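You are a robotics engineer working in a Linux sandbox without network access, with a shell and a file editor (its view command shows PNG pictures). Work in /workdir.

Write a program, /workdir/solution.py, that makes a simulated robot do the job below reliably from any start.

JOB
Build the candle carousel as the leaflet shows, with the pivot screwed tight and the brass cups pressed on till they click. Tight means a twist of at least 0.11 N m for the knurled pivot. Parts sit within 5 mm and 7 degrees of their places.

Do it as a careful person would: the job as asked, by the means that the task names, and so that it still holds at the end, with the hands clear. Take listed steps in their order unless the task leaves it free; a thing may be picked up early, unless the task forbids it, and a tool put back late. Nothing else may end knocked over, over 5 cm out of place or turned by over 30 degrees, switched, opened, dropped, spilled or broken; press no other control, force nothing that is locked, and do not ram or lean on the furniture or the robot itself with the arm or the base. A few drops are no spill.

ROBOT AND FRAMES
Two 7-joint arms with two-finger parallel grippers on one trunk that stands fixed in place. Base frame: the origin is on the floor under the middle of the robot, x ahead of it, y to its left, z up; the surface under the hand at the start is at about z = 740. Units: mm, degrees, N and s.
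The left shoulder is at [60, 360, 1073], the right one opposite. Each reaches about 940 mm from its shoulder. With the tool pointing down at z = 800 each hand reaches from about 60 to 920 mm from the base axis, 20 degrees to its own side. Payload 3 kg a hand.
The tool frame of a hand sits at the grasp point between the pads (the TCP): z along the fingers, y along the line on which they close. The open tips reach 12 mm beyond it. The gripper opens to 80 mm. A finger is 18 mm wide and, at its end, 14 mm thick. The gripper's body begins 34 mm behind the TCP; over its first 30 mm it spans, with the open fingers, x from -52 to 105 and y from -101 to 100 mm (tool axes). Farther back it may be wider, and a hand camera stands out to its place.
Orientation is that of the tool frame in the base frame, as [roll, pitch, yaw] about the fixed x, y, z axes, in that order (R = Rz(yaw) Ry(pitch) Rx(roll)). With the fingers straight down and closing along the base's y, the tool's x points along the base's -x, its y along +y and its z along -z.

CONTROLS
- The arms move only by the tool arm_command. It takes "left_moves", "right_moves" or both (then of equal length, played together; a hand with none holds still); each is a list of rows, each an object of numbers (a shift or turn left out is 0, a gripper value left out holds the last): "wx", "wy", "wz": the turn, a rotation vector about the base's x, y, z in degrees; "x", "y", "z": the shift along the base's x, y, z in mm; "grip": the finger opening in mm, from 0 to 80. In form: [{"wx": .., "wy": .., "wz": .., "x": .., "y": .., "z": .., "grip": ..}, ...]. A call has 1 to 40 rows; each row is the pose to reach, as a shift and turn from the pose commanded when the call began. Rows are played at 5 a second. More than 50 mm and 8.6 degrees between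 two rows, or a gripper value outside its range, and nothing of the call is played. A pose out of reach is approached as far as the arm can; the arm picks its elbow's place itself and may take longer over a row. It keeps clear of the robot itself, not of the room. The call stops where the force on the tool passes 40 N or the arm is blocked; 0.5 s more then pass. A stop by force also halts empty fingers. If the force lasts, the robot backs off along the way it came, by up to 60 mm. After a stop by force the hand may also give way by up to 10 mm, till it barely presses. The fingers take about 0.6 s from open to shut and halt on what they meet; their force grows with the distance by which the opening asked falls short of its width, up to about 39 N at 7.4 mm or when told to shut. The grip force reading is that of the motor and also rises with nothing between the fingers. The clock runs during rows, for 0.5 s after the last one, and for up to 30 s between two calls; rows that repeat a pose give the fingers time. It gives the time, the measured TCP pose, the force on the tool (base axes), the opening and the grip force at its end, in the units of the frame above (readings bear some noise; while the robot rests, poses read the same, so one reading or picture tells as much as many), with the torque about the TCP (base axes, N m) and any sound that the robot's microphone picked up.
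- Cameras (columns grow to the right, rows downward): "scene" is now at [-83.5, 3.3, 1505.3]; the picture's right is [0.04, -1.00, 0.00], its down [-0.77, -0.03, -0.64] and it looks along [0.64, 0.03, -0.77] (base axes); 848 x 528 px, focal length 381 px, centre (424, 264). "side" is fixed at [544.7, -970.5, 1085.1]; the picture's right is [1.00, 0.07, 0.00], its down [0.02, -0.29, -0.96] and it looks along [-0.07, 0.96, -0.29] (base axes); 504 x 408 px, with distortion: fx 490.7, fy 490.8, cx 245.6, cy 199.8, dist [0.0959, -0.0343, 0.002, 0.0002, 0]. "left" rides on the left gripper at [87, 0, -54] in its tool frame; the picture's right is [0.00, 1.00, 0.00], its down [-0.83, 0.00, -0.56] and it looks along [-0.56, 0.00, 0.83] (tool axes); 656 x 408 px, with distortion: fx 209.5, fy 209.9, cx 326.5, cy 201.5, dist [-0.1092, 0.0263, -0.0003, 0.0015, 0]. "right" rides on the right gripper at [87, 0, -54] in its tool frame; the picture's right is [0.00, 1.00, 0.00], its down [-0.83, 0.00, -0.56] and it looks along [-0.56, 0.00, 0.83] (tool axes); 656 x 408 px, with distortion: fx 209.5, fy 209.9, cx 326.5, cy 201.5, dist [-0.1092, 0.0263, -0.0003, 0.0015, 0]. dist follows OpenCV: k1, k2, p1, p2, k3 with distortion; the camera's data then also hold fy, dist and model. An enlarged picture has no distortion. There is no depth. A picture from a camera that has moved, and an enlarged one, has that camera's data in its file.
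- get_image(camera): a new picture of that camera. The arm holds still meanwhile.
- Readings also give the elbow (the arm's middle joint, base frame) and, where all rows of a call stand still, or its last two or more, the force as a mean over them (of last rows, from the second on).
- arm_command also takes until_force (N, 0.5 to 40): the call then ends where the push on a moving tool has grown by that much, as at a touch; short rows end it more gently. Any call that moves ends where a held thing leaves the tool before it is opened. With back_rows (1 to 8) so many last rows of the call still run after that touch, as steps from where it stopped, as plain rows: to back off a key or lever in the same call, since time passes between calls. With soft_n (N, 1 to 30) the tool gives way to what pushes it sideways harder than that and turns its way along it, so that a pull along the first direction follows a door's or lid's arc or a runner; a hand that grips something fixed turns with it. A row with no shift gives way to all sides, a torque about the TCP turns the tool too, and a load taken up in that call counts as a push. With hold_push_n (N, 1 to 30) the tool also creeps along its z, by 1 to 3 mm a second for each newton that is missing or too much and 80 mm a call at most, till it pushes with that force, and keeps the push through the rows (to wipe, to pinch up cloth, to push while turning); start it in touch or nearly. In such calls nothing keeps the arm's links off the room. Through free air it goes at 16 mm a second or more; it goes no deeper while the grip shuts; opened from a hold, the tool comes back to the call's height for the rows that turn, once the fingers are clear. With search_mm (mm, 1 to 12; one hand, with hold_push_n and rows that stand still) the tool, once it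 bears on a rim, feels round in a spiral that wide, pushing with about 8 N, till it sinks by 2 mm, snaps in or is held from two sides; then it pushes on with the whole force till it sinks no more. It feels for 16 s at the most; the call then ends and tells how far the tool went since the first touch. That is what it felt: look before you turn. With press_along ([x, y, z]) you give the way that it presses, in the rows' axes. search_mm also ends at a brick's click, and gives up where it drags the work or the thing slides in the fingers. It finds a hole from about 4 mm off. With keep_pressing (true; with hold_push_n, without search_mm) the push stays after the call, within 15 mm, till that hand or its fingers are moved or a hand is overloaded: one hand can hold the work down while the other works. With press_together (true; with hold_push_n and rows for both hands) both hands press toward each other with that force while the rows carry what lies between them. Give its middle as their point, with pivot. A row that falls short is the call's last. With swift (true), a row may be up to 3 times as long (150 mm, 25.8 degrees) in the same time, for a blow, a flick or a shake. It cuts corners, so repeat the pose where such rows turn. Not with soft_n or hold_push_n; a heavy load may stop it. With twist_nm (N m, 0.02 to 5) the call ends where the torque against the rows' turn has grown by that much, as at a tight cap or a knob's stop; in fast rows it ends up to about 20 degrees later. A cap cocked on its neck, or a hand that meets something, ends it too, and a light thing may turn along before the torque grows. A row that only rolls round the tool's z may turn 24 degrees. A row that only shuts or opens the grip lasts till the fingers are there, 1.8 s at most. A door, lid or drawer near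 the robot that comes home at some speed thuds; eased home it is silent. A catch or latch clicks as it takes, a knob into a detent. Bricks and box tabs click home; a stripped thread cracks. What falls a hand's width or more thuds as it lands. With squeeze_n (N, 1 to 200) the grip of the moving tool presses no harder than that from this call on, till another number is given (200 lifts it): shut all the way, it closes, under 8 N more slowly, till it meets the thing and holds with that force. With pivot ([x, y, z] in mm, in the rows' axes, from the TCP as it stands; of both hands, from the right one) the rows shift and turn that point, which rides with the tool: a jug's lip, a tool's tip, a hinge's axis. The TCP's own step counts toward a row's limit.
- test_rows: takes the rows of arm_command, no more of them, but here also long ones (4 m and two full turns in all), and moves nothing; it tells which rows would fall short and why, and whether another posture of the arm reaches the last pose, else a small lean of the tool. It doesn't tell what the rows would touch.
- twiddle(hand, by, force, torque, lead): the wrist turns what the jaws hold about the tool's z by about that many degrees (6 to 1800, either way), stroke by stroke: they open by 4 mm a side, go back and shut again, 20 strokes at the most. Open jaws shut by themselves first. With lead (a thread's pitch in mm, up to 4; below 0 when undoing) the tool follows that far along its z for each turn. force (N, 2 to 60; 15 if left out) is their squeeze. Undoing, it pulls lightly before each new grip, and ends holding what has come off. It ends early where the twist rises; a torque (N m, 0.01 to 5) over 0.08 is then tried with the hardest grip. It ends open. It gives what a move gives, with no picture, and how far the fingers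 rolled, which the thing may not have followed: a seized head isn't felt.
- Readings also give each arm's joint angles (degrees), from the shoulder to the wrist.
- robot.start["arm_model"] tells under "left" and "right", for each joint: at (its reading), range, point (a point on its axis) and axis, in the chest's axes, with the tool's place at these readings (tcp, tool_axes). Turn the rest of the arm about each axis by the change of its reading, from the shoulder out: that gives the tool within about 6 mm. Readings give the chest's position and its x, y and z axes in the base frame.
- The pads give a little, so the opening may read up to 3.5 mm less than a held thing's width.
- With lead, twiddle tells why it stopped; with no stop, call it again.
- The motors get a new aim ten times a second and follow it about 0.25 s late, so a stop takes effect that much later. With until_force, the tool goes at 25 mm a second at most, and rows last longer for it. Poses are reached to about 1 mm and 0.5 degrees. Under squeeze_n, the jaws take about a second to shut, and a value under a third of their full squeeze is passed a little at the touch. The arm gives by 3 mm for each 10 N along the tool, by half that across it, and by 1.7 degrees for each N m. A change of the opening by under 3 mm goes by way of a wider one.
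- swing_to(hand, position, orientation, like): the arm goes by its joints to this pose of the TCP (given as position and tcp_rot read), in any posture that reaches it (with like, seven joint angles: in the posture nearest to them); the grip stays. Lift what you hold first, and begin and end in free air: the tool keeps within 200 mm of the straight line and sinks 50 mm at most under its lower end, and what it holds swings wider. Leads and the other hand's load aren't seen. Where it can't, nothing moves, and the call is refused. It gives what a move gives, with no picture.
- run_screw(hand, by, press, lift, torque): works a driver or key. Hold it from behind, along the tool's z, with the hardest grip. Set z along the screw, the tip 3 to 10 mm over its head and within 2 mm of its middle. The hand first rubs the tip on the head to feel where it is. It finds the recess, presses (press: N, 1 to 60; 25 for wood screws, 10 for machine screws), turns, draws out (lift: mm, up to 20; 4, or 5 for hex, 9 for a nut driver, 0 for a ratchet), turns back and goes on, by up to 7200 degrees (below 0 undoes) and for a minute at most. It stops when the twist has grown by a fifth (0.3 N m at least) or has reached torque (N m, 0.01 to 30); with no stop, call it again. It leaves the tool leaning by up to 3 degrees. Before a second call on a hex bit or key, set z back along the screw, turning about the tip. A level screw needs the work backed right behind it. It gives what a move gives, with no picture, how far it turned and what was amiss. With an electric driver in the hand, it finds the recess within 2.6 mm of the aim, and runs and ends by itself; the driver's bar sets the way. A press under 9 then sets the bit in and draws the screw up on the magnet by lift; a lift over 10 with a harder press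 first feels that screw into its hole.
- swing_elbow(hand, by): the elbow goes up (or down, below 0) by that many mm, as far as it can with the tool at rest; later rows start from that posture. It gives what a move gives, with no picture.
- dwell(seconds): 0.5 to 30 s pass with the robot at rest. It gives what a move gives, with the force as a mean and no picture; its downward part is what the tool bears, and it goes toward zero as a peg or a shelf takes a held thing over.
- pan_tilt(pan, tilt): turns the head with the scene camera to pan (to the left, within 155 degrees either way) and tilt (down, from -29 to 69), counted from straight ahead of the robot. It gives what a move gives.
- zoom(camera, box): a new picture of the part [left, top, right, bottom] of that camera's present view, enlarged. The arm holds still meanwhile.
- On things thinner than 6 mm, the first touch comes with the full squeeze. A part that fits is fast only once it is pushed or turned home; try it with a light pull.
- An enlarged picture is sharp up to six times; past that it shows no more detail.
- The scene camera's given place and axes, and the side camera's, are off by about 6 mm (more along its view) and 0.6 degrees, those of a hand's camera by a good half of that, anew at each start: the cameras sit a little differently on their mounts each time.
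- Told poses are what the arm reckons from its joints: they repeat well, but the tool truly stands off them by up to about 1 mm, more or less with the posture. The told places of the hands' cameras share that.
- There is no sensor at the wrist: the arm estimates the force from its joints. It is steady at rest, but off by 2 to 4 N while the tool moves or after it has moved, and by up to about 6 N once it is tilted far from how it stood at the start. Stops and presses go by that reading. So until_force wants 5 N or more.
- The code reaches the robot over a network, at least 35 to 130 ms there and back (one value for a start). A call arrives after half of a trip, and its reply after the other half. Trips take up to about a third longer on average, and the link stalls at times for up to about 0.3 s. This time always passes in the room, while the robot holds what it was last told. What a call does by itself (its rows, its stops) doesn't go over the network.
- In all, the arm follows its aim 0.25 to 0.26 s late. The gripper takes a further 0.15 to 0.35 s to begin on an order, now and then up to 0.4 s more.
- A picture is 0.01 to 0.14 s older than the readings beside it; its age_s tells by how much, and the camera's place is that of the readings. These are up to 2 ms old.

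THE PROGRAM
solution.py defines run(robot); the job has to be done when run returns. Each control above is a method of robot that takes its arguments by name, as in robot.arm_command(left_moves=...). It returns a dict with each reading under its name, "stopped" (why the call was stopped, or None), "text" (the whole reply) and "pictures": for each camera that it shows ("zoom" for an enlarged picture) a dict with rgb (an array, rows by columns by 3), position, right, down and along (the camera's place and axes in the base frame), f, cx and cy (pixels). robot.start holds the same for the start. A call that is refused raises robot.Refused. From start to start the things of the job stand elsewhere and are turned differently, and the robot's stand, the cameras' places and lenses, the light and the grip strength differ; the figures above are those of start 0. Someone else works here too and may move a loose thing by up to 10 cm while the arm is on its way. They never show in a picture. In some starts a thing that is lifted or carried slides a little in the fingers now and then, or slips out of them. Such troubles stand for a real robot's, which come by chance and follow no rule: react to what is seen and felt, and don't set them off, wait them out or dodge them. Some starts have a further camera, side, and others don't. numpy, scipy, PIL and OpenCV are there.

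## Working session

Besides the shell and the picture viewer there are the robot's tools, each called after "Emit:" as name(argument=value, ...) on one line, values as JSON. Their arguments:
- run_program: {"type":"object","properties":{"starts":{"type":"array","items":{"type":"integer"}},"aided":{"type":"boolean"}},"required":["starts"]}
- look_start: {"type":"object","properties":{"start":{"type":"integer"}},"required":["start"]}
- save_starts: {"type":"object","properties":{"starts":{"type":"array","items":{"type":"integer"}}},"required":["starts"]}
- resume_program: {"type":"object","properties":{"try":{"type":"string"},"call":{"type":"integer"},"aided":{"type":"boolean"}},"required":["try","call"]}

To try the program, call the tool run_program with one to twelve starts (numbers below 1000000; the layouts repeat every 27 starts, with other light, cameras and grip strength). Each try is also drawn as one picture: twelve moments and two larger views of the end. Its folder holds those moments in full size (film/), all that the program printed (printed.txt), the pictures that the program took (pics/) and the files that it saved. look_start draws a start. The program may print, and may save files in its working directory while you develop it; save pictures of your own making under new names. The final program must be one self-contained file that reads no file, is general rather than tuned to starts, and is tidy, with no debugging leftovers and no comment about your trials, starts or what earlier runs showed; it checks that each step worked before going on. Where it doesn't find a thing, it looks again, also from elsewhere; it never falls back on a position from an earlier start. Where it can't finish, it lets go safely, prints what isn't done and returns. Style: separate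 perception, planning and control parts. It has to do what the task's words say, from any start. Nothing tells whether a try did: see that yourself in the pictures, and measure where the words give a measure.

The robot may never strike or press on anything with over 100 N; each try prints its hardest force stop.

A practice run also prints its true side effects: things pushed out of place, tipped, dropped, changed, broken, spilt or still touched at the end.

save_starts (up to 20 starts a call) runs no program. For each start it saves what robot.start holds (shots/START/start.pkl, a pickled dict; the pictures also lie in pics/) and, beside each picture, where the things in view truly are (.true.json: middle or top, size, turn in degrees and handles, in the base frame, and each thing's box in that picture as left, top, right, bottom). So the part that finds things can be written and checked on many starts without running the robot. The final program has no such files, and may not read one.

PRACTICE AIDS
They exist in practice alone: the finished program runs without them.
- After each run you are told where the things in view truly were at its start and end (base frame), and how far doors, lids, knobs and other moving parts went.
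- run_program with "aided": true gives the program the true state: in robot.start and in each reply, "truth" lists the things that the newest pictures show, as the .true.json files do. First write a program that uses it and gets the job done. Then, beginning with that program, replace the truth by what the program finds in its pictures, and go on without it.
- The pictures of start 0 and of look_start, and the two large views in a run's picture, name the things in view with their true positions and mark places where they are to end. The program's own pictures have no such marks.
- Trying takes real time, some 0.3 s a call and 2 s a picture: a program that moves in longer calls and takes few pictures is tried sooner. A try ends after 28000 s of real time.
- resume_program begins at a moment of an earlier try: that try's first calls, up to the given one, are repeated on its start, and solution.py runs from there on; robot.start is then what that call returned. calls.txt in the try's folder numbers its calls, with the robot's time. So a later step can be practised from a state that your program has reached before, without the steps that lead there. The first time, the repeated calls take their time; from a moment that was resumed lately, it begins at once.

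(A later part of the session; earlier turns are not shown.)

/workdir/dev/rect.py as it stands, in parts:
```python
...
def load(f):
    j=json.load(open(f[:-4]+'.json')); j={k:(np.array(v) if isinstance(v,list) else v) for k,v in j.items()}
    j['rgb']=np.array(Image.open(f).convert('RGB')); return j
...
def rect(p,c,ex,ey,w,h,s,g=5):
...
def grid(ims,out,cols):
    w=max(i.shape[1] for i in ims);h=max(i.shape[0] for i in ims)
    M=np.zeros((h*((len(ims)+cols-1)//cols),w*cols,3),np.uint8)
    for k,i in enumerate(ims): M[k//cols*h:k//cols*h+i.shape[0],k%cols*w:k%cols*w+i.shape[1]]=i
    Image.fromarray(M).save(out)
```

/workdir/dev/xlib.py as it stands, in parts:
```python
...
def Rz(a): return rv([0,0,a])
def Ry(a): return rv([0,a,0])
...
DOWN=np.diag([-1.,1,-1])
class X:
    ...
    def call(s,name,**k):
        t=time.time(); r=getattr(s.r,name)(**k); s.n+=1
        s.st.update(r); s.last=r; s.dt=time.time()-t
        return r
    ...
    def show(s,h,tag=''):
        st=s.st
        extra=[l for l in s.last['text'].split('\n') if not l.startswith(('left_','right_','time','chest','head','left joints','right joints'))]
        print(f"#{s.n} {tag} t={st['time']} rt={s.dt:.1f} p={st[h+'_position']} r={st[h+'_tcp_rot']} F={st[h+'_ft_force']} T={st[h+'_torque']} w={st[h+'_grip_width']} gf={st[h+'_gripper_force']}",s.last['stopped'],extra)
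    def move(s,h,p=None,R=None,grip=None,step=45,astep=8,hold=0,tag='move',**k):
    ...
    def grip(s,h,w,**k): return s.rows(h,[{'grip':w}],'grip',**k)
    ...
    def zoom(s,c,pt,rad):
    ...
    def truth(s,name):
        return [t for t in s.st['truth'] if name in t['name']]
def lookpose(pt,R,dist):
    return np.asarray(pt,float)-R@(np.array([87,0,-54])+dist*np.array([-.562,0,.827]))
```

View /workdir/v/a.png

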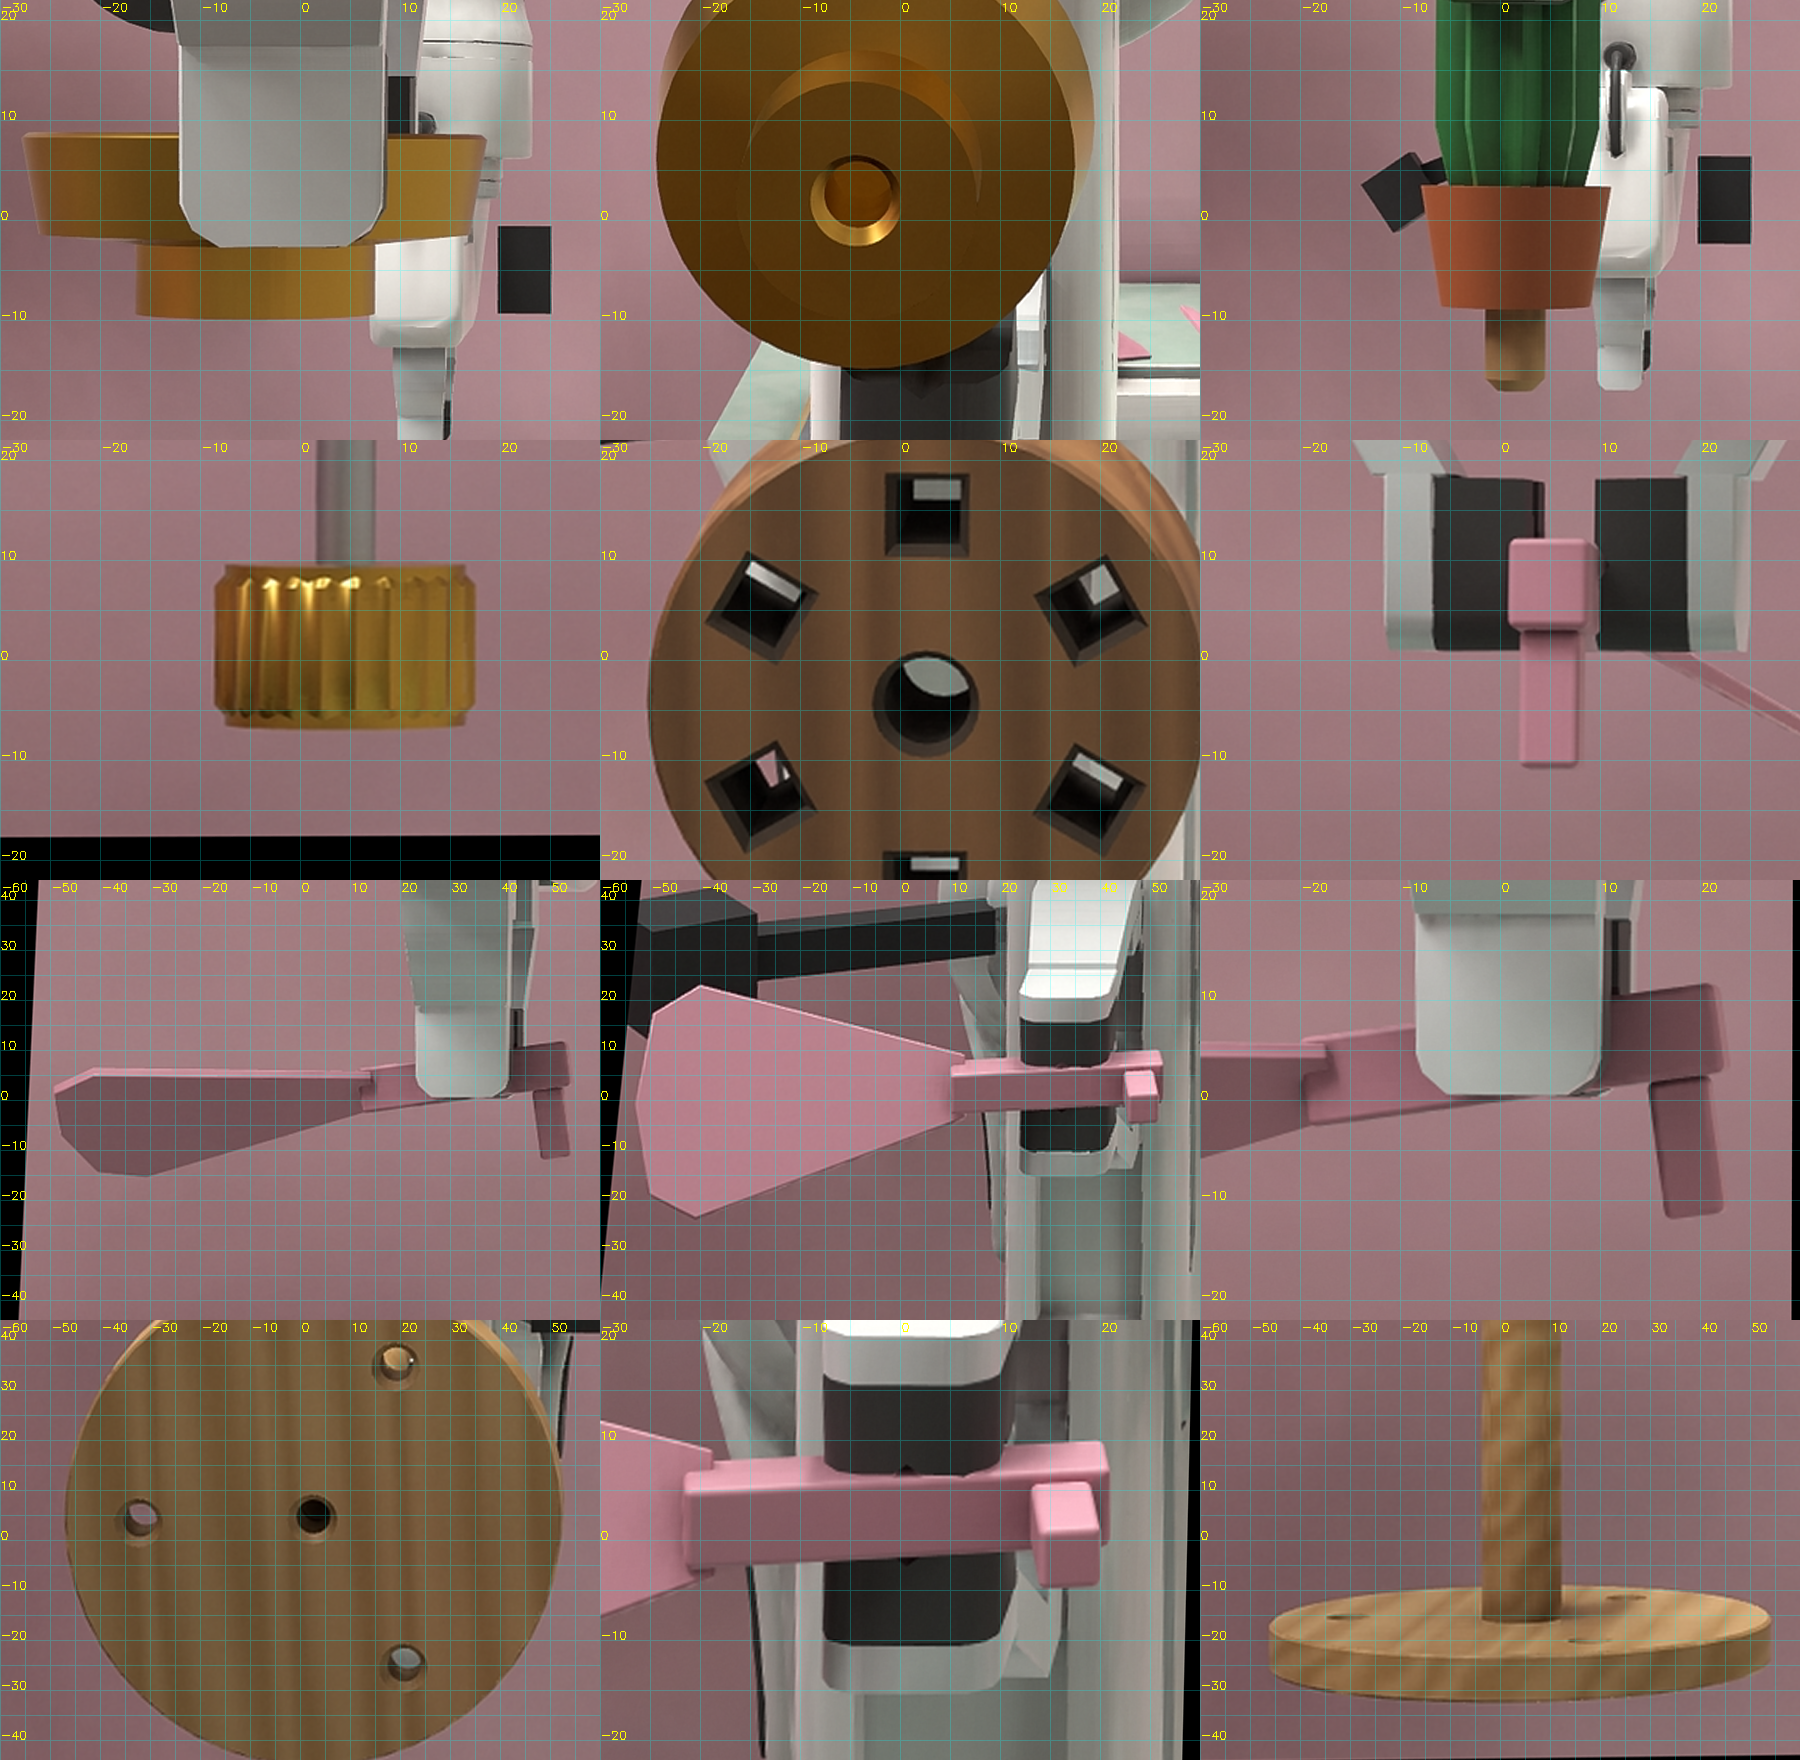

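```bash
mkdir -p /workdir/dev/src && cd /workdir/dev && cat > src/a_geom.py <<'E'
"""Builds the candle carousel with two arms.

Parts of this file: geometry, the kit's shapes, perception, planning, control and the job.
Lengths are in mm and angles in degrees; a pose is a 4 x 4 matrix in the base frame.
"""
import functools
import itertools
from dataclasses import dataclass, field

import cv2
import numpy as np
from scipy.spatial import ConvexHull
from scipy.spatial.transform import Rotation

# ======================================================================================
# Geometry
# ======================================================================================

X, Y, Z = np.eye(3)
norm = np.linalg.norm


def unit(v):
    return np.asarray(v, float) / max(norm(v), 1e-12)


def frame(rotation=np.eye(3), origin=(0, 0, 0)):
    pose = np.eye(4)
    pose[:3, :3] = rotation
    pose[:3, 3] = origin
    return pose


def shift(offset):
    return frame(origin=offset)


def turn(vector, about=(0, 0, 0)):
    """The turn by a rotation vector about a point."""
    rotation = cv2.Rodrigues(np.radians(np.asarray(vector, float)))[0]
    return frame(rotation, np.asarray(about) - rotation @ np.asarray(about))


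def turn_of(pose):
    """The rotation vector of a pose."""
    r = pose[:3, :3]
    axis = np.array([r[2, 1] - r[1, 2], r[0, 2] - r[2, 0], r[1, 0] - r[0, 1]]) / 2
    cosine = (np.trace(r) - 1) / 2
    if cosine < -0.99:
        return Rotation.from_matrix(r).as_rotvec(degrees=True)
    return unit(axis) * np.degrees(np.arctan2(norm(axis), cosine))


def inverse(pose):
    return frame(pose[:3, :3].T, -pose[:3, :3].T @ pose[:3, 3])


def moved(pose, points):
    return np.asarray(points, float) @ pose[:3, :3].T + pose[:3, 3]


def angle_between(a, b):
    return float(np.degrees(np.arccos(np.clip(unit(a) @ unit(b), -1, 1))))


def swing(a, b):
    """The shortest rotation vector that takes direction a to direction b."""
    axis = np.cross(unit(a), unit(b))
    if norm(axis) < 1e-9:
        axis = np.cross(a, X if abs(unit(a)[0]) < 0.9 else Y)
    return unit(axis) * angle_between(a, b)


def heading(v):
    return float(np.degrees(np.arctan2(v[1], v[0])))


def wrap(angle, period=360):
    return (angle + period / 2) % period - period / 2


def gap(a, b):
    """The distance and the angle between two poses."""
    return norm(a[:3, 3] - b[:3, 3]), norm(turn_of(b @ inverse(a)))


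def blend(a, b, share):
    rotation = turn(share * turn_of(b @ inverse(a)))[:3, :3] @ a[:3, :3]
    return frame(rotation, a[:3, 3] + share * (b[:3, 3] - a[:3, 3]))


def steps(a, b, mm, degrees):
    """Evenly spaced poses after a, up to and with b."""
    distance, angle = gap(a, b)
    count = int(max(1, np.ceil(distance / mm), np.ceil(angle / degrees)))
    return [blend(a, b, (i + 1) / count) for i in range(count)]


def ring(radius, z, count=32, centre=(0, 0), first=0.0):
    a = np.radians(first + np.arange(count) * 360 / count)
    return np.c_[centre[0] + radius * np.cos(a), centre[1] + radius * np.sin(a), np.full(count, z)]


class Solid:
    """A convex piece of one material."""

    def __init__(self, points, stuff=None):
        hull = ConvexHull(np.asarray(points, float))
        self.points, self.stuff = hull.points, stuff
        self.planes, face = np.unique(hull.equations.round(5) + 0.0, axis=0, return_inverse=True)
        face = face.ravel()
        self.edges = np.array([(corners[k - 1], corners[k - 2], face[i], face[others[k]])
                               for i, (corners, others) in enumerate(zip(hull.simplices, hull.neighbors))
                               for k in range(3) if face[i] < face[others[k]]])
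        self.centre = self.points.mean(0)
        self.radius = norm(self.points - self.centre, axis=1).max()

    def outline(self, eye):
        """Both ends of each edge that bounds the piece as seen from eye."""
        facing = self.planes[:, :3] @ eye + self.planes[:, 3] > 0
        edges = self.edges[facing[self.edges[:, 2]] != facing[self.edges[:, 3]]]
        return self.points[edges[:, 0]], self.points[edges[:, 1]]

    def entry(self, eye, rays):
        """For each ray from eye, the multiple of it at which it enters the piece (inf: never)."""
        result = np.full(len(rays), np.inf)
        offset = self.centre - eye
        near = offset @ offset - (rays @ offset) ** 2 / (rays * rays).sum(1) < self.radius ** 2
        if near.any():
            slope = rays[near] @ self.planes[:, :3].T + 1e-12
            at = -(self.planes[:, :3] @ eye + self.planes[:, 3]) / slope
            enter = np.where(slope < 0, at, 0).max(1)
            leave = np.where(slope > 0, at, np.inf).min(1)
            result[near] = np.where(enter < leave, enter, np.inf)
        return result

    def distance(self, points):
        """A lower bound of each point's distance from the piece, below zero inside it."""
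        return (points @ self.planes[:, :3].T + self.planes[:, 3]).max(1)


def box(xs, ys, zs, stuff=None):
    return Solid(list(itertools.product(xs, ys, zs)), stuff)


def lathe(profile, stuff=None, centre=(0, 0), sides=32):
    """A turned piece from (radius, z) pairs."""
    grow = 1 + (np.pi / sides) ** 2 / 3
    return Solid(np.vstack([ring(r * grow, z, sides, centre) for r, z in profile]), stuff)


@dataclass(eq=False)
class Mark:
    """A closed line on a flat face: the rim of a hole in `stuff`, or of a patch of it."""
    points: np.ndarray
    normal: np.ndarray
    stuff: str
    hole: bool = True


class Shape:
    """A rigid thing made of convex pieces."""

    def __init__(self, name, solids, marks=()):
        self.name, self.solids, self.marks = name, solids, marks
        self.points = np.vstack([s.points for s in solids])
        self.centre = (self.points.min(0) + self.points.max(0)) / 2
        self.radius = norm(self.points - self.centre, axis=1).max()


@dataclass(eq=False)
class Body:
    """A shape at a pose."""
    shape: Shape
    pose: np.ndarray

    @property
    def centre(self):
        return moved(self.pose, self.shape.centre)

    @property
    def points(self):
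        return moved(self.pose, self.shape.points)

    def entry(self, eye, rays):
        back = inverse(self.pose)
        eye, rays = moved(back, eye), rays @ back[:3, :3].T
        offset = self.shape.centre - eye
        if not (offset @ offset - (rays @ offset) ** 2 / (rays * rays).sum(1) < self.shape.radius ** 2).any():
            return np.full(len(rays), np.inf)
        return np.min([solid.entry(eye, rays) for solid in self.shape.solids], axis=0)
E
cat > src/e_kin.py <<'E'
# ======================================================================================
# Planning: kinematics
# ======================================================================================

class Kinematics:
    """One arm's joints, from the model that the robot gives at the start."""
    STRETCHED = 42.0   # the elbow's bend below which the arm is too near its full stretch

    def __init__(self, model, chest):
        self.home = np.array(model["at"])
        self.low, self.high = np.array(model["range"]).T
        self.low[3] = self.STRETCHED - 10
        self.points = moved(chest, model["point"])
        self.axes = np.array([unit(chest[:3, :3] @ axis) for axis in model["axis"]])
        self.tool = chest @ frame(np.array(model["tool_axes"]).T, model["tcp"])
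        self.skews = np.array([np.cross(np.eye(3), axis) for axis in self.axes])

    def forward(self, joints):
        """The tool's pose, and a point and the direction of each joint's axis."""
        a = np.radians(joints - self.home)[:, None, None]
        links = np.tile(np.eye(4), (7, 1, 1))
        links[:, :3, :3] += np.sin(a) * self.skews + (1 - np.cos(a)) * (self.skews @ self.skews)
        links[:, :3, 3] = self.points - np.einsum("nij,nj->ni", links[:, :3, :3], self.points)
        for i in range(1, 7):
            links[i] = links[i - 1] @ links[i]
        points = np.einsum("nij,nj->ni", links[:, :3, :3], self.points) + links[:, :3, 3]
        return links[6] @ self.tool, points, np.einsum("nij,nj->ni", links[:, :3, :3], self.axes)
E
cat > build.py <<'E'
import glob,sys
def source(): return '\n\n'.join(open(f).read().rstrip('\n')+'\n' for f in sorted(glob.glob('/workdir/dev/src/*.py')))
open('/workdir/dev/sol.py','w').write(source())
E
python3 build.py; python3 - <<'E'
from sol import *
import pickle
np.set_printoptions(precision=2,suppress=True,linewidth=170)
for i in [0,1,2,3,4,5,6,7,8,27,54]:
    s=pickle.load(open(f'../shots/{i}/start.pkl','rb'))
    o=f'{i} scene f{s["pictures"]["scene"]["f"]} {s["pictures"]["scene"]["position"]} '
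    for h in('left','right'):
        T=frame(Rotation.from_euler('xyz',s[h+'_tcp_rot'],degrees=True).as_matrix(),s[h+'_position'])
        p=s['pictures'][h]; C=inverse(T)@frame(np.c_[p['right'],p['down'],p['along']],p['position'])
        o+=f"{C[:3,3]} {np.degrees(np.arctan2(C[0,2],C[2,2])):.2f} f{p['f']} | "
        k=Kinematics(s['arm_model'][h],frame(np.array(s['chest axes']).T,s['chest position']))
        if i==0: print(k.forward(np.array([-2.4, 4.8, -19.9, 130.6, 2.3, 44.9, -24.0]))[0][:3,3], *k.forward(np.zeros(7)),sep='\n')
    print(o)
E
```

```text
[545.52 558.53 960.82]
[[   1.     -0.      0.    -28.03]
 [   0.      1.     -0.    359.96]
 [  -0.      0.      1.   1980.14]
 [   0.      0.      0.      1.  ]]
[[  59.96  360.02 1073.2 ]
 [  59.96  360.02 1073.2 ]
 [  59.92  360.07 1389.19]
 [ 142.48  360.05 1389.15]
 [  59.95  360.05 1773.1 ]
 [  59.95  360.05 1773.1 ]
 [ -27.98  359.95 1880.14]]
[[ 0.  0. -1.]
 [-0.  1.  0.]
 [ 0.  0. -1.]
 [-0.  1.  0.]
 [-0. -0. -1.]
 [-0.  1.  0.]
 [-0.  0. -1.]]
[ 545.99 -558.03  960.9 ]
[[   1.     -0.     -0.    -27.81]
 [   0.      1.     -0.   -359.98]
 [   0.      0.      1.   1980.14]
 [   0.      0.      0.      1.  ]]
[[  60.24 -359.98 1073.2 ]
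 [  60.24 -359.98 1073.2 ]
 [  60.26 -359.99 1389.19]
 [ 142.75 -359.92 1389.2 ]
 [  60.25 -359.97 1773.18]
 [  60.25 -359.97 1773.18]
 [ -27.76 -360.03 1880.14]]
[[ 0.  0.  1.]
 [-0.  1.  0.]
 [-0. -0.  1.]
 [-0.  1. -0.]
 [-0.  0.  1.]
 [-0.  1.  0.]
 [-0. -0.  1.]]
0 scene f381.1 [ -83.5    3.3 1505.3] [ 85.9   0.2 -53.3] -34.18 f209.5 | [ 88.4   0.  -53. ] -34.21 f209.5 | 
1 scene f426.0 [ -79.     6.6 1512.5] [ 87.2   0.  -53.4] -34.21 f209.5 | [ 84.9  -0.6 -53.4] -34.16 f209.5 | 
2 scene f412.7 [ -78.2    2.2 1513.5] [ 86.7   -0.95 -53.3 ] -34.19 f209.5 | [ 86.2   1.9 -53.1] -34.19 f209.5 | 
3 scene f422.6 [ -88.1   10.4 1500.2] [ 86.3   -0.65 -53.5 ] -34.24 f209.5 | [ 88.     1.45 -53.3 ] -34.15 f209.5 | 
4 scene f351.9 [ -77.9    0.4 1513.9] [ 85.6   -0.29 -53.4 ] -34.22 f209.5 | [ 88.5   0.4 -53.3] -34.22 f209.5 | 
5 scene f398.9 [ -81.     5.5 1509.2] [ 86.8    0.59 -53.4 ] -34.19 f209.5 | [ 86.    -1.55 -53.2 ] -34.20 f209.5 | 
6 scene f343.2 [ -81.5    1.7 1508.3] [ 86.29  -1.1  -53.15] -34.23 f209.5 | [ 86.9   1.9 -53.3] -34.20 f209.5 | 
7 scene f376.1 [ -84.2   -6.3 1504.6] [ 86.9    0.65 -53.2 ] -34.16 f209.5 | [ 86.2  -1.8 -53.1] -34.19 f209.5 | 
8 scene f365.6 [ -79.2    4.  1511.9] [ 86.    -0.75 -53.4 ] -34.18 f209.5 | [ 87.6    1.65 -53.  ] -34.14 f209.5 | 
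27 scene f394.2 [ -84.    -6.2 1505. ] [ 86.6  -1.  -53.4] -34.33 f209.5 | [ 85.8   1.8 -53.3] -34.28 f209.5 | 
54 scene f363.9 [ -82.8   -0.2 1506.3] [ 85.5  -0.5 -53.1] -34.23 f209.5 | [ 88.4    1.15 -53.2 ] -34.27 f209.5 | 
```

```bash
cd /workdir && cat > solution.py <<'E'
import sys; sys.path.insert(0,'/workdir/dev')
from xlib import *
import json
def run(robot):
    x=X(robot); t0=time.time(); print('begin',t0)
    x.verbose=False
    tt=np.array(x.truth('turntable')[0]['centre']); 
    log=[]
    def shot(c,tag,pt=None,rad=None,box=None):
        z=x.zoom(c,np.array(pt,float),rad) if box is None else x.call('zoom',camera=c,box=box)['pictures']['zoom']
        if z is not None: log.append(dict(cam=c,tag=tag,pic=z,st={k:v for k,v in x.st.items() if k not in('pictures','text')}))
    def mv(h,p,R,**k):
        x.move(h,p,R,**k); x.call('dwell',seconds=0.5); x.show(h); print(x.st[h+'_joint angles'])
    base=np.array([tt[0]-50,tt[1]-215,765])
    park={'left':[300,480,1150],'right':[300,-560,1150]}
    for h in('left','right'):
        for w in (80,40,10):
            x.grip(h,w); x.call('dwell',seconds=0.5)
            shot(h,'fingers',box=[120,230,536,408])
            p,R=x.pose(h)
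            for s in(-1,1): shot(h,'finger',p+R@[0,s*(w/2+8),-5],20)
        mv(h,park[h],DOWN,grip=80)
    shot('scene','all',box=[0,0,848,528])
    spots=dict(base=(base,125),tt=(tt,95),rack=(base+[-20,330,0],180),hold=(base+[90,-250,0],100),leaf=(base+[230,0,110],220))
    for k,(p,r) in spots.items():
        shot('scene',k,p,r)
        if 'side' in robot.start['pictures']: shot('side',k,p,r)
    for h,s in(('left',1),('right',-1)):
        for yaw,tilt,d in((0,0,260),(-60*s,-10,250),(60*s,10,240),(0,25,300),(-20*s,-20,300)):
            R=Rz(yaw)@Ry(tilt)@DOWN
            p=lookpose(base,R,d); p[2]=max(p[2],925)
            mv(h,p,R)
            shot(h,'all',box=[0,0,656,408])
            shot(h,'base',base,115); shot(h,'stud',base,20)
            shot(h,'peg',base+[-56,56,0],30)
            shot(h,'tt',tt,95)
        k='rack' if s>0 else 'hold'
        for yaw in(0,60*s):
            R=Rz(yaw)@DOWN
            mv(h,lookpose(spots[k][0],R,270),R)
            shot(h,'all',box=[0,0,656,408])
            shot(h,k,*spots[k])
            for t in x.truth('vane')[:6] if s>0 else x.truth('cactus')+x.truth('tealight'): shot(h,t['name'].split()[-1],t['centre'],60 if s>0 else 35)
        mv(h,park[h],DOWN)
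    pickle.dump((robot.start,log),open('log.pkl','wb'))
    print(' '*3000,'\nend',t0,time.time()-t0)
E
```

```text
(no output)
```

Emit:
run_program(starts=[10,11,23], aided=true)

```text
start 10: the program ran to its end; ended at 98 s after 161 calls; force stops 0; side effects: none; picture: runs/007_start10/film.png
truly, at the start (base frame, mm): carousel turntable middle [633.0, 140.0, 823.0], turned -90.0 degrees; wooden cactus figure middle [486.0, -427.0, 775.0], turned -47.0 degrees; wooden cactus figure middle [615.0, -242.0, 775.0], turned 80.0 degrees; wooden cactus figure middle [605.0, -511.0, 766.0], turned -42.0 degrees; round pink tealight middle [613.0, -407.0, 757.0], turned 65.0 degrees; round pink tealight middle [381.0, -407.0, 754.0], turned -30.0 degrees; round pink tealight middle [516.0, -322.0, 757.0], turned -148.0 degrees; round pink tealight middle [696.0, -391.0, 757.0], turned -85.0 degrees; vane hub middle [518.0, 140.0, 757.0], turned -90.0 degrees; pink vane middle [377.0, -8.0, 751.0], turned -75.0 degrees; pink vane middle [387.0, 258.0, 755.0], turned -89.0 degrees; pink vane middle [522.0, 292.0, 771.0], turned 90.0 degrees; pink vane middle [574.0, 292.0, 771.0], turned 90.0 degrees; pink vane middle [659.0, 365.0, 751.0], turned 41.0 degrees; pink vane middle [756.0, 280.0, 746.0], turned 98.0 degrees; knurled pivot middle [447.0, 173.0, 788.0], turned 173.0 degrees
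truly, at the end (base frame, mm): carousel turntable middle [633.0, 140.0, 823.0], turned -90.0 degrees; wooden cactus figure middle [486.0, -427.0, 775.0], turned -47.0 degrees; wooden cactus figure middle [615.0, -242.0, 775.0], turned 80.0 degrees; wooden cactus figure middle [605.0, -511.0, 766.0], turned -42.0 degrees; round pink tealight middle [613.0, -407.0, 757.0], turned 65.0 degrees; round pink tealight middle [381.0, -407.0, 754.0], turned -30.0 degrees; round pink tealight middle [516.0, -322.0, 757.0], turned -148.0 degrees; round pink tealight middle [696.0, -391.0, 757.0], turned -85.0 degrees; vane hub middle [518.0, 140.0, 757.0], turned -90.0 degrees; pink vane middle [377.0, -8.0, 751.0], turned -75.0 degrees; pink vane middle [387.0, 258.0, 755.0], turned -89.0 degrees; pink vane middle [522.0, 292.0, 771.0], turned 90.0 degrees; pink vane middle [574.0, 292.0, 771.0], turned 90.0 degrees; pink vane middle [659.0, 365.0, 751.0], turned 41.0 degrees; pink vane middle [756.0, 280.0, 746.0], turned 98.0 degrees; knurled pivot middle [447.0, 173.0, 788.0], turned 173.0 degrees
                                                                                                                                                                                                                                                                                                                                                                                                                                                                                                                                                                                                                                                                                                                                                                                                                                                                                                                                                                                                                                                                                                                                                                                                                                                                                                                                       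                                                                                                                                                                                                                                                                                                                                                                                                                                                                                                                                                                                                                                                                                                                                                                                                                                                                                                                                                                                                                                                                                                                                                                                                                  
end 1798036697.8442743 153.81328916549683

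start 11: the program ran to its end; ended at 86 s after 161 calls; force stops 0; side effects: none; picture: runs/007_start11/film.png
truly, at the start (base frame, mm): carousel turntable middle [633.0, 140.0, 823.0], turned -90.0 degrees; wooden cactus figure middle [478.0, -511.0, 766.0], turned 100.0 degrees; wooden cactus figure middle [448.0, -334.0, 775.0], turned -24.0 degrees; wooden cactus figure middle [617.0, -294.0, 775.0], turned -20.0 degrees; round pink tealight middle [506.0, -313.0, 757.0], turned -177.0 degrees; round pink tealight middle [671.0, -443.0, 757.0], turned 45.0 degrees; round pink tealight middle [389.0, -429.0, 757.0], turned -168.0 degrees; round pink tealight middle [741.0, -344.0, 748.0], turned -6.0 degrees; vane hub middle [518.0, 140.0, 757.0], turned -90.0 degrees; pink vane middle [360.0, 244.0, 748.0], turned 74.0 degrees; pink vane middle [470.0, 292.0, 771.0], turned 90.0 degrees; pink vane middle [522.0, 292.0, 771.0], turned 90.0 degrees; pink vane middle [574.0, 292.0, 771.0], turned 90.0 degrees; pink vane middle [746.0, 331.0, 746.0], turned -87.0 degrees; pink vane middle [678.0, 292.0, 771.0], turned 90.0 degrees; knurled pivot middle [588.0, 430.0, 748.0], turned 155.0 degrees
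truly, at the end (base frame, mm): carousel turntable middle [633.0, 140.0, 823.0], turned -90.0 degrees; wooden cactus figure middle [478.0, -511.0, 766.0], turned 100.0 degrees; wooden cactus figure middle [448.0, -334.0, 775.0], turned -24.0 degrees; wooden cactus figure middle [617.0, -294.0, 775.0], turned -20.0 degrees; round pink tealight middle [506.0, -313.0, 757.0], turned -177.0 degrees; round pink tealight middle [671.0, -443.0, 757.0], turned 45.0 degrees; round pink tealight middle [389.0, -429.0, 757.0], turned -168.0 degrees; round pink tealight middle [741.0, -344.0, 748.0], turned -6.0 degrees; vane hub middle [518.0, 140.0, 757.0], turned -90.0 degrees; pink vane middle [360.0, 244.0, 748.0], turned 74.0 degrees; pink vane middle [470.0, 292.0, 771.0], turned 90.0 degrees; pink vane middle [522.0, 292.0, 771.0], turned 90.0 degrees; pink vane middle [574.0, 292.0, 771.0], turned 90.0 degrees; pink vane middle [746.0, 331.0, 746.0], turned -87.0 degrees; pink vane middle [678.0, 292.0, 771.0], turned 90.0 degrees; knurled pivot middle [588.0, 430.0, 748.0], turned 155.0 degrees
                                                                                                                                                                                                                                                                                                                                                                                                                                                                                                                                                                                                                                                                                                                                                                                                                                                                                                                                                                                                                                                                                                                                                                                                                                                                                                                                      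                                                                                                                                                                                                                                                                                                                                                                                                                                                                                                                                                                                                                                                                                                                                                                                                                                                                                                                                                                                                                                                                                                                                                                                                                    
end 1798036698.1162658 150.8117437362671

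start 23: the program ran to its end; ended at 93 s after 161 calls; force stops 0; side effects: none; picture: runs/007_start23/film.png
truly, at the start (base frame, mm): carousel turntable middle [633.0, 190.0, 823.0], turned -90.0 degrees; wooden cactus figure middle [527.0, -201.0, 775.0], turned 33.0 degrees; wooden cactus figure middle [606.0, -491.0, 749.0], turned -172.0 degrees; wooden cactus figure middle [416.0, -405.0, 775.0], turned -167.0 degrees; round pink tealight middle [805.0, -327.0, 748.0], turned -38.0 degrees; round pink tealight middle [400.0, -103.0, 757.0], turned -38.0 degrees; round pink tealight middle [500.0, -501.0, 748.0], turned -42.0 degrees; round pink tealight middle [611.0, -269.0, 757.0], turned -157.0 degrees; vane hub middle [383.0, 96.0, 756.0], turned 80.0 degrees; pink vane middle [376.0, 372.0, 752.0], turned 77.0 degrees; pink vane middle [470.0, 342.0, 771.0], turned 90.0 degrees; pink vane middle [522.0, 342.0, 771.0], turned 90.0 degrees; pink vane middle [574.0, 342.0, 771.0], turned 90.0 degrees; pink vane middle [626.0, 342.0, 771.0], turned 90.0 degrees; pink vane middle [739.0, 395.0, 746.0], turned 55.0 degrees; knurled pivot middle [546.0, 255.0, 788.0], turned -140.0 degrees
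truly, at the end (base frame, mm): carousel turntable middle [633.0, 190.0, 823.0], turned -90.0 degrees; wooden cactus figure middle [527.0, -201.0, 775.0], turned 33.0 degrees; wooden cactus figure middle [606.0, -491.0, 749.0], turned -172.0 degrees; wooden cactus figure middle [416.0, -405.0, 775.0], turned -167.0 degrees; round pink tealight middle [805.0, -327.0, 748.0], turned -38.0 degrees; round pink tealight middle [400.0, -103.0, 757.0], turned -38.0 degrees; round pink tealight middle [500.0, -501.0, 748.0], turned -42.0 degrees; round pink tealight middle [611.0, -269.0, 757.0], turned -157.0 degrees; vane hub middle [383.0, 96.0, 756.0], turned 80.0 degrees; pink vane middle [376.0, 372.0, 752.0], turned 77.0 degrees; pink vane middle [470.0, 342.0, 771.0], turned 90.0 degrees; pink vane middle [522.0, 342.0, 771.0], turned 90.0 degrees; pink vane middle [574.0, 342.0, 771.0], turned 90.0 degrees; pink vane middle [626.0, 342.0, 771.0], turned 90.0 degrees; pink vane middle [739.0, 395.0, 746.0], turned 55.0 degrees; knurled pivot middle [546.0, 255.0, 788.0], turned -140.0 degrees
                                                                                                                                                                                                                                                                                                                                                                                                                                                                                                                                                                                                                                                                                                                                                                                                                                                                                                                                                                                                                                                                                                                                                                                                                                                                                                                                      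                                                                                                                                                                                                                                                                                                                                                                                                                                                                                                                                                                                                                                                                                                                                                                                                                                                                                                                                                                                                                                                                                                                                                                                                                   
end 1798036697.8064206 149.09832501411438
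```

```bash
cd /workdir/dev && python3 - <<'E'
from rect import *
import pickle
st,log=pickle.load(open('../runs/007_start10/log.pkl','rb'))
print(' '.join(f"{i}:{l['cam'][0:2]}.{l['tag']}" for i,l in enumerate(log)))
idx=[0,1,2,6,18,20,22,23,24,26,27,28,29,30,31,32]
grid([cv2.resize(log[i]['pic']['rgb'],None,fx=s,fy=s,interpolation=cv2.INTER_AREA) for i in idx for s in [min(480/log[i]['pic']['rgb'].shape[1],330/log[i]['pic']['rgb'].shape[0])]],'../v/a.png',4)
E
grep -A1 -E "^#[0-9]+  t=" ../runs/007_start10/printed.txt | grep -v '^--' | sed 's/F=.*//' | paste - - | cut -c1-170
```

```text
0:le.fingers 1:le.finger 2:le.finger 3:le.fingers 4:le.finger 5:le.finger 6:le.fingers 7:le.finger 8:le.finger 9:ri.fingers 10:ri.finger 11:ri.finger 12:ri.fingers 13:ri.finger 14:ri.finger 15:ri.fingers 16:ri.finger 17:ri.finger 18:sc.all 19:sc.base 20:si.base 21:sc.tt 22:si.tt 23:sc.rack 24:si.rack 25:sc.hold 26:si.hold 27:sc.leaf 28:si.leaf 29:le.all 30:le.base 31:le.stud 32:le.peg 33:le.tt 34:le.all 35:le.base 36:le.stud 37:le.peg 38:le.tt 39:le.all 40:le.base 41:le.stud 42:le.peg 43:le.tt 44:le.all 45:le.base 46:le.stud 47:le.peg 48:le.tt 49:le.all 50:le.base 51:le.stud 52:le.peg 53:le.tt 54:le.all 55:le.rack 56:le.hub 57:le.vane 58:le.vane 59:le.vane 60:le.vane 61:le.vane 62:le.all 63:le.rack 64:le.hub 65:le.vane 66:le.vane 67:le.vane 68:le.vane 69:ri.all 70:ri.base 71:ri.stud 72:ri.peg 73:ri.tt 74:ri.all 75:ri.base 76:ri.stud 77:ri.peg 78:ri.tt 79:ri.all 80:ri.base 81:ri.stud 82:ri.peg 83:ri.tt 84:ri.all 85:ri.base 86:ri.stud 87:ri.peg 88:ri.tt 89:ri.all 90:ri.base 91:ri.stud 92:ri.peg 93:ri.tt 94:ri.all 95:ri.hold 96:ri.figure 97:ri.figure 98:ri.figure 99:ri.tealight 100:ri.tealight 101:ri.tealight 102:ri.all 103:ri.hold 104:ri.figure 105:ri.figure 106:ri.figure 107:ri.tealight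 108:ri.tealight 109:ri.tealight 110:ri.tealight
#17  t=12.0 rt=1.1 p=[300.0, 479.9, 1149.5] r=[180.0, 0.1, -180.0] 	[-7.7, -56.7, -13.3, 151.8, -11.1, 84.3, -14.0]
#34  t=23.5 rt=1.5 p=[300.0, -559.8, 1150.3] r=[179.9, 0.1, -179.8] 	[-15.5, -48.6, -18.3, 146.8, -13.7, 80.5, -25.7]
#47  t=30.1 rt=1.2 p=[524.0, -74.8, 926.0] r=[-179.9, 0.1, -180.0] 	[19.9, 26.8, 25.4, 107.0, -14.8, 49.4, 52.6]
#54  t=34.4 rt=1.1 p=[543.4, -6.0, 925.9] r=[179.9, 9.9, 120.0] 	[-0.1, 21.4, 37.1, 121.3, -15.6, 33.2, -13.5]
#61  t=40.0 rt=1.2 p=[572.0, -94.3, 924.4] r=[-179.9, -10.2, -120.1] 	[26.2, 32.7, 15.6, 96.3, 2.3, 50.1, 97.7]
#68  t=44.1 rt=1.1 p=[591.1, -75.2, 975.5] r=[180.0, -24.9, -179.8] 	[19.0, 48.2, 26.8, 63.0, -3.6, 91.5, 41.7]
#75  t=48.0 rt=1.6 p=[448.2, -26.5, 925.1] r=[180.0, 19.9, 159.9] 	[20.6, 8.9, 22.5, 137.6, -35.5, 18.8, 54.6]
#82  t=51.9 rt=1.2 p=[498.3, 255.5, 934.4] r=[179.8, 0.1, -180.0] 	[2.2, -3.9, 11.3, 145.9, 0.9, 37.8, 12.9]
#92  t=56.4 rt=1.1 p=[530.7, 198.7, 934.8] r=[179.7, 0.1, -120.1] 	[4.8, 3.5, 14.0, 136.7, -1.5, 40.2, 79.9]
#101  t=61.3 rt=0.9 p=[300.0, 479.8, 1149.0] r=[-179.8, -0.2, -179.7] 	[-3.3, -57.4, -16.3, 151.5, -13.5, 85.2, -10.7]
#103  t=65.9 rt=1.2 p=[524.6, -74.7, 926.4] r=[-180.0, -0.3, 179.6] 	[9.6, 12.0, 22.0, 127.4, -6.5, 41.9, 36.5]
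#110  t=70.1 rt=0.9 p=[542.8, -143.2, 924.7] r=[-179.8, 10.2, -119.9] 	[-4.8, 7.5, 28.0, 137.0, 5.3, 28.2, -41.9]
#117  t=75.8 rt=1.0 p=[572.1, -56.5, 925.1] r=[-179.9, -10.0, 120.3] 	[15.5, 19.2, 13.6, 116.5, 7.8, 45.4, 82.6]
#124  t=79.8 rt=0.9 p=[590.6, -75.0, 975.0] r=[179.9, -24.8, 179.8] 	[8.3, 29.8, 20.3, 90.8, 1.6, 82.9, 27.8]
#131  t=83.7 rt=0.9 p=[448.9, -124.1, 924.7] r=[179.9, 19.8, -159.9] 	[6.0, -5.6, 24.9, 157.7, -9.7, 7.9, 20.4]
#138  t=87.6 rt=1.1 p=[608.9, -324.9, 935.0] r=[179.9, 0.0, -179.9] 	[-3.7, 10.9, 7.4, 126.3, -2.0, 42.9, 4.9]
#148  t=92.2 rt=1.3 p=[639.7, -268.8, 934.5] r=[-179.7, 0.0, 119.7] 	[4.4, 16.5, 4.8, 118.1, -2.0, 45.7, 70.6]
#159  t=97.6 rt=0.7 p=[300.5, -559.8, 1149.8] r=[-179.9, 0.0, -179.8] 	[-11.0, -49.6, -21.4, 146.6, -16.4, 81.3, -22.8]
```

View /workdir/v/a.png

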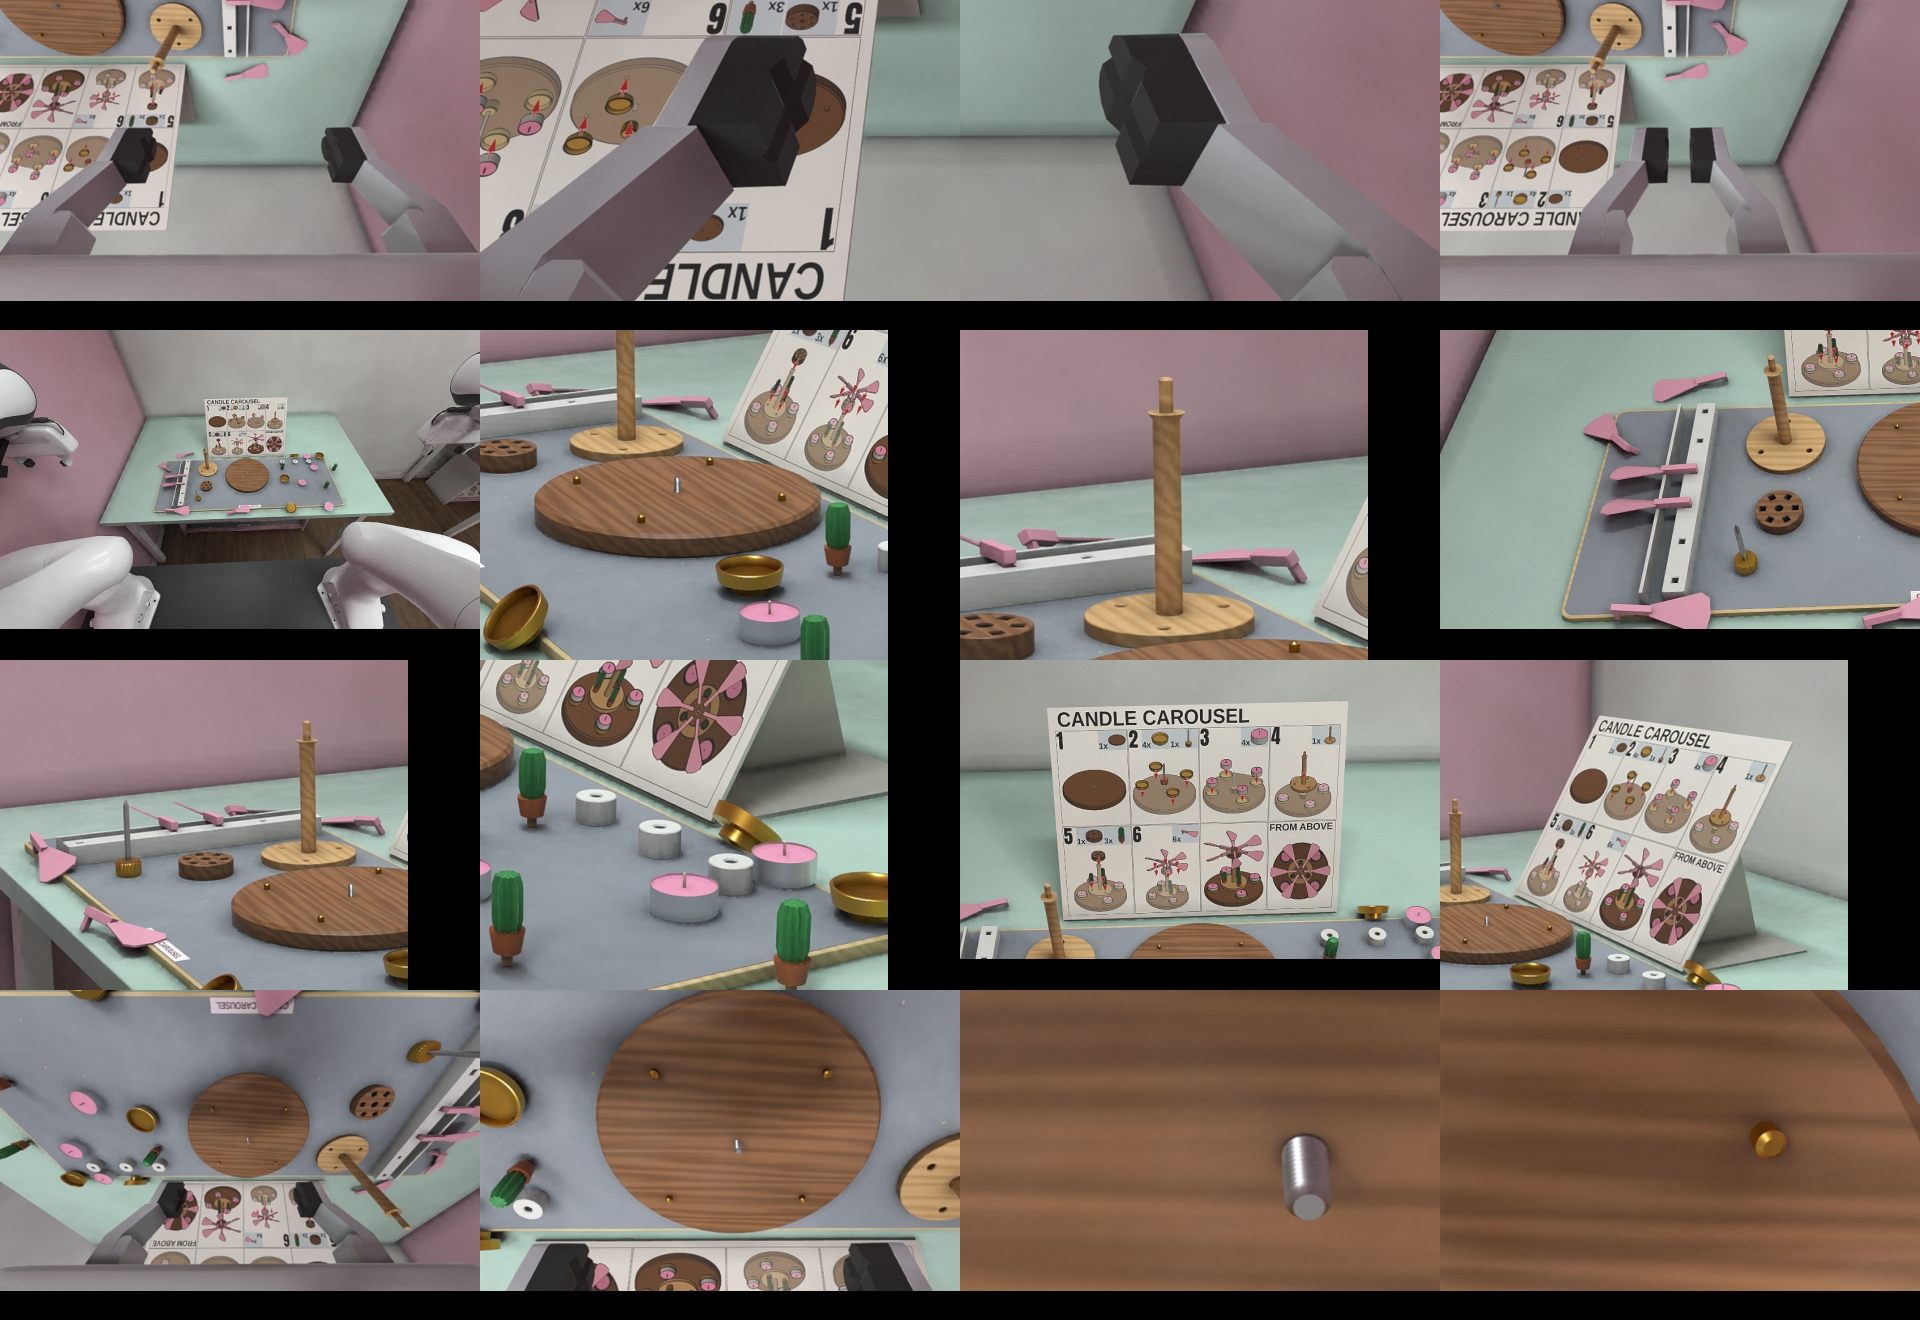

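```bash
cd /workdir/dev && python3 - <<'E'
from rect import *
import pickle
st,log=pickle.load(open('../runs/007_start10/log.pkl','rb'))
ex=np.array([1.,0,0]);ey=np.array([0,1.,0]);ez=np.array([0,0,1.])
P=lambda i:log[i]['pic']
b=np.array([573,-70,765.])
ims=[rect(P(30),b,-ey,ex,120,120,2,10),rect(P(55),b+[0,330,8],-ey,ex,120,200,2,10),rect(P(95),b+[0,-300,0],-ey,ex,150,200,2,10),
rect(P(22),[633,140,823],ex,ez,55,80,5,5),rect(P(20),b,ex,ez,120,50,2,10),rect(P(28),b+[250,-150,100],ex,ez,130,150,2,10)]
grid(ims[:4],'../v/a.png',4)
def plane(p,u,v,z):
    d=p['along']+p['right']*(u-p['cx'])/p['f']+p['down']*(v-p['cy'])/p['f']
    return p['position']+d*(z-p['position'][2])/d[2]
def tri(obs):
    A=0;B=0
    for p,u,v in obs:
        d=p['along']+p['right']*(u-p['cx'])/p['f']+p['down']*(v-p['cy'])/p['f']; d/=np.linalg.norm(d)
        M=np.eye(3)-np.outer(d,d);A=A+M;B=B+M@p['position']
    return np.linalg.solve(A,B).round(0)
s=848/480;t=408/330
for a,c in (((1047,708),(1598,715)),((1348,702),(1792,742)),((1063,919),(1516,894)),((1336,913),(1684,975))):
    print(tri([(P(27),(a[0]-960)*s,(a[1]-660)*s),(P(28),(c[0]-1440)*t,(c[1]-660)*t)]))
for u,v in((102,521),(393,513),(338,414),(148,416)): print(plane(P(18),u*s,(v-330)*s,740).round())
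E
```

```text
[ 872.  136. 1003.]
[ 871. -282. 1004.]
[732. 137. 740.]
[ 727. -284.  742.]
[355. 570. 740.]
[ 342. -696.  740.]
[1133. -738.  740.]
[1162.  580.  740.]
```

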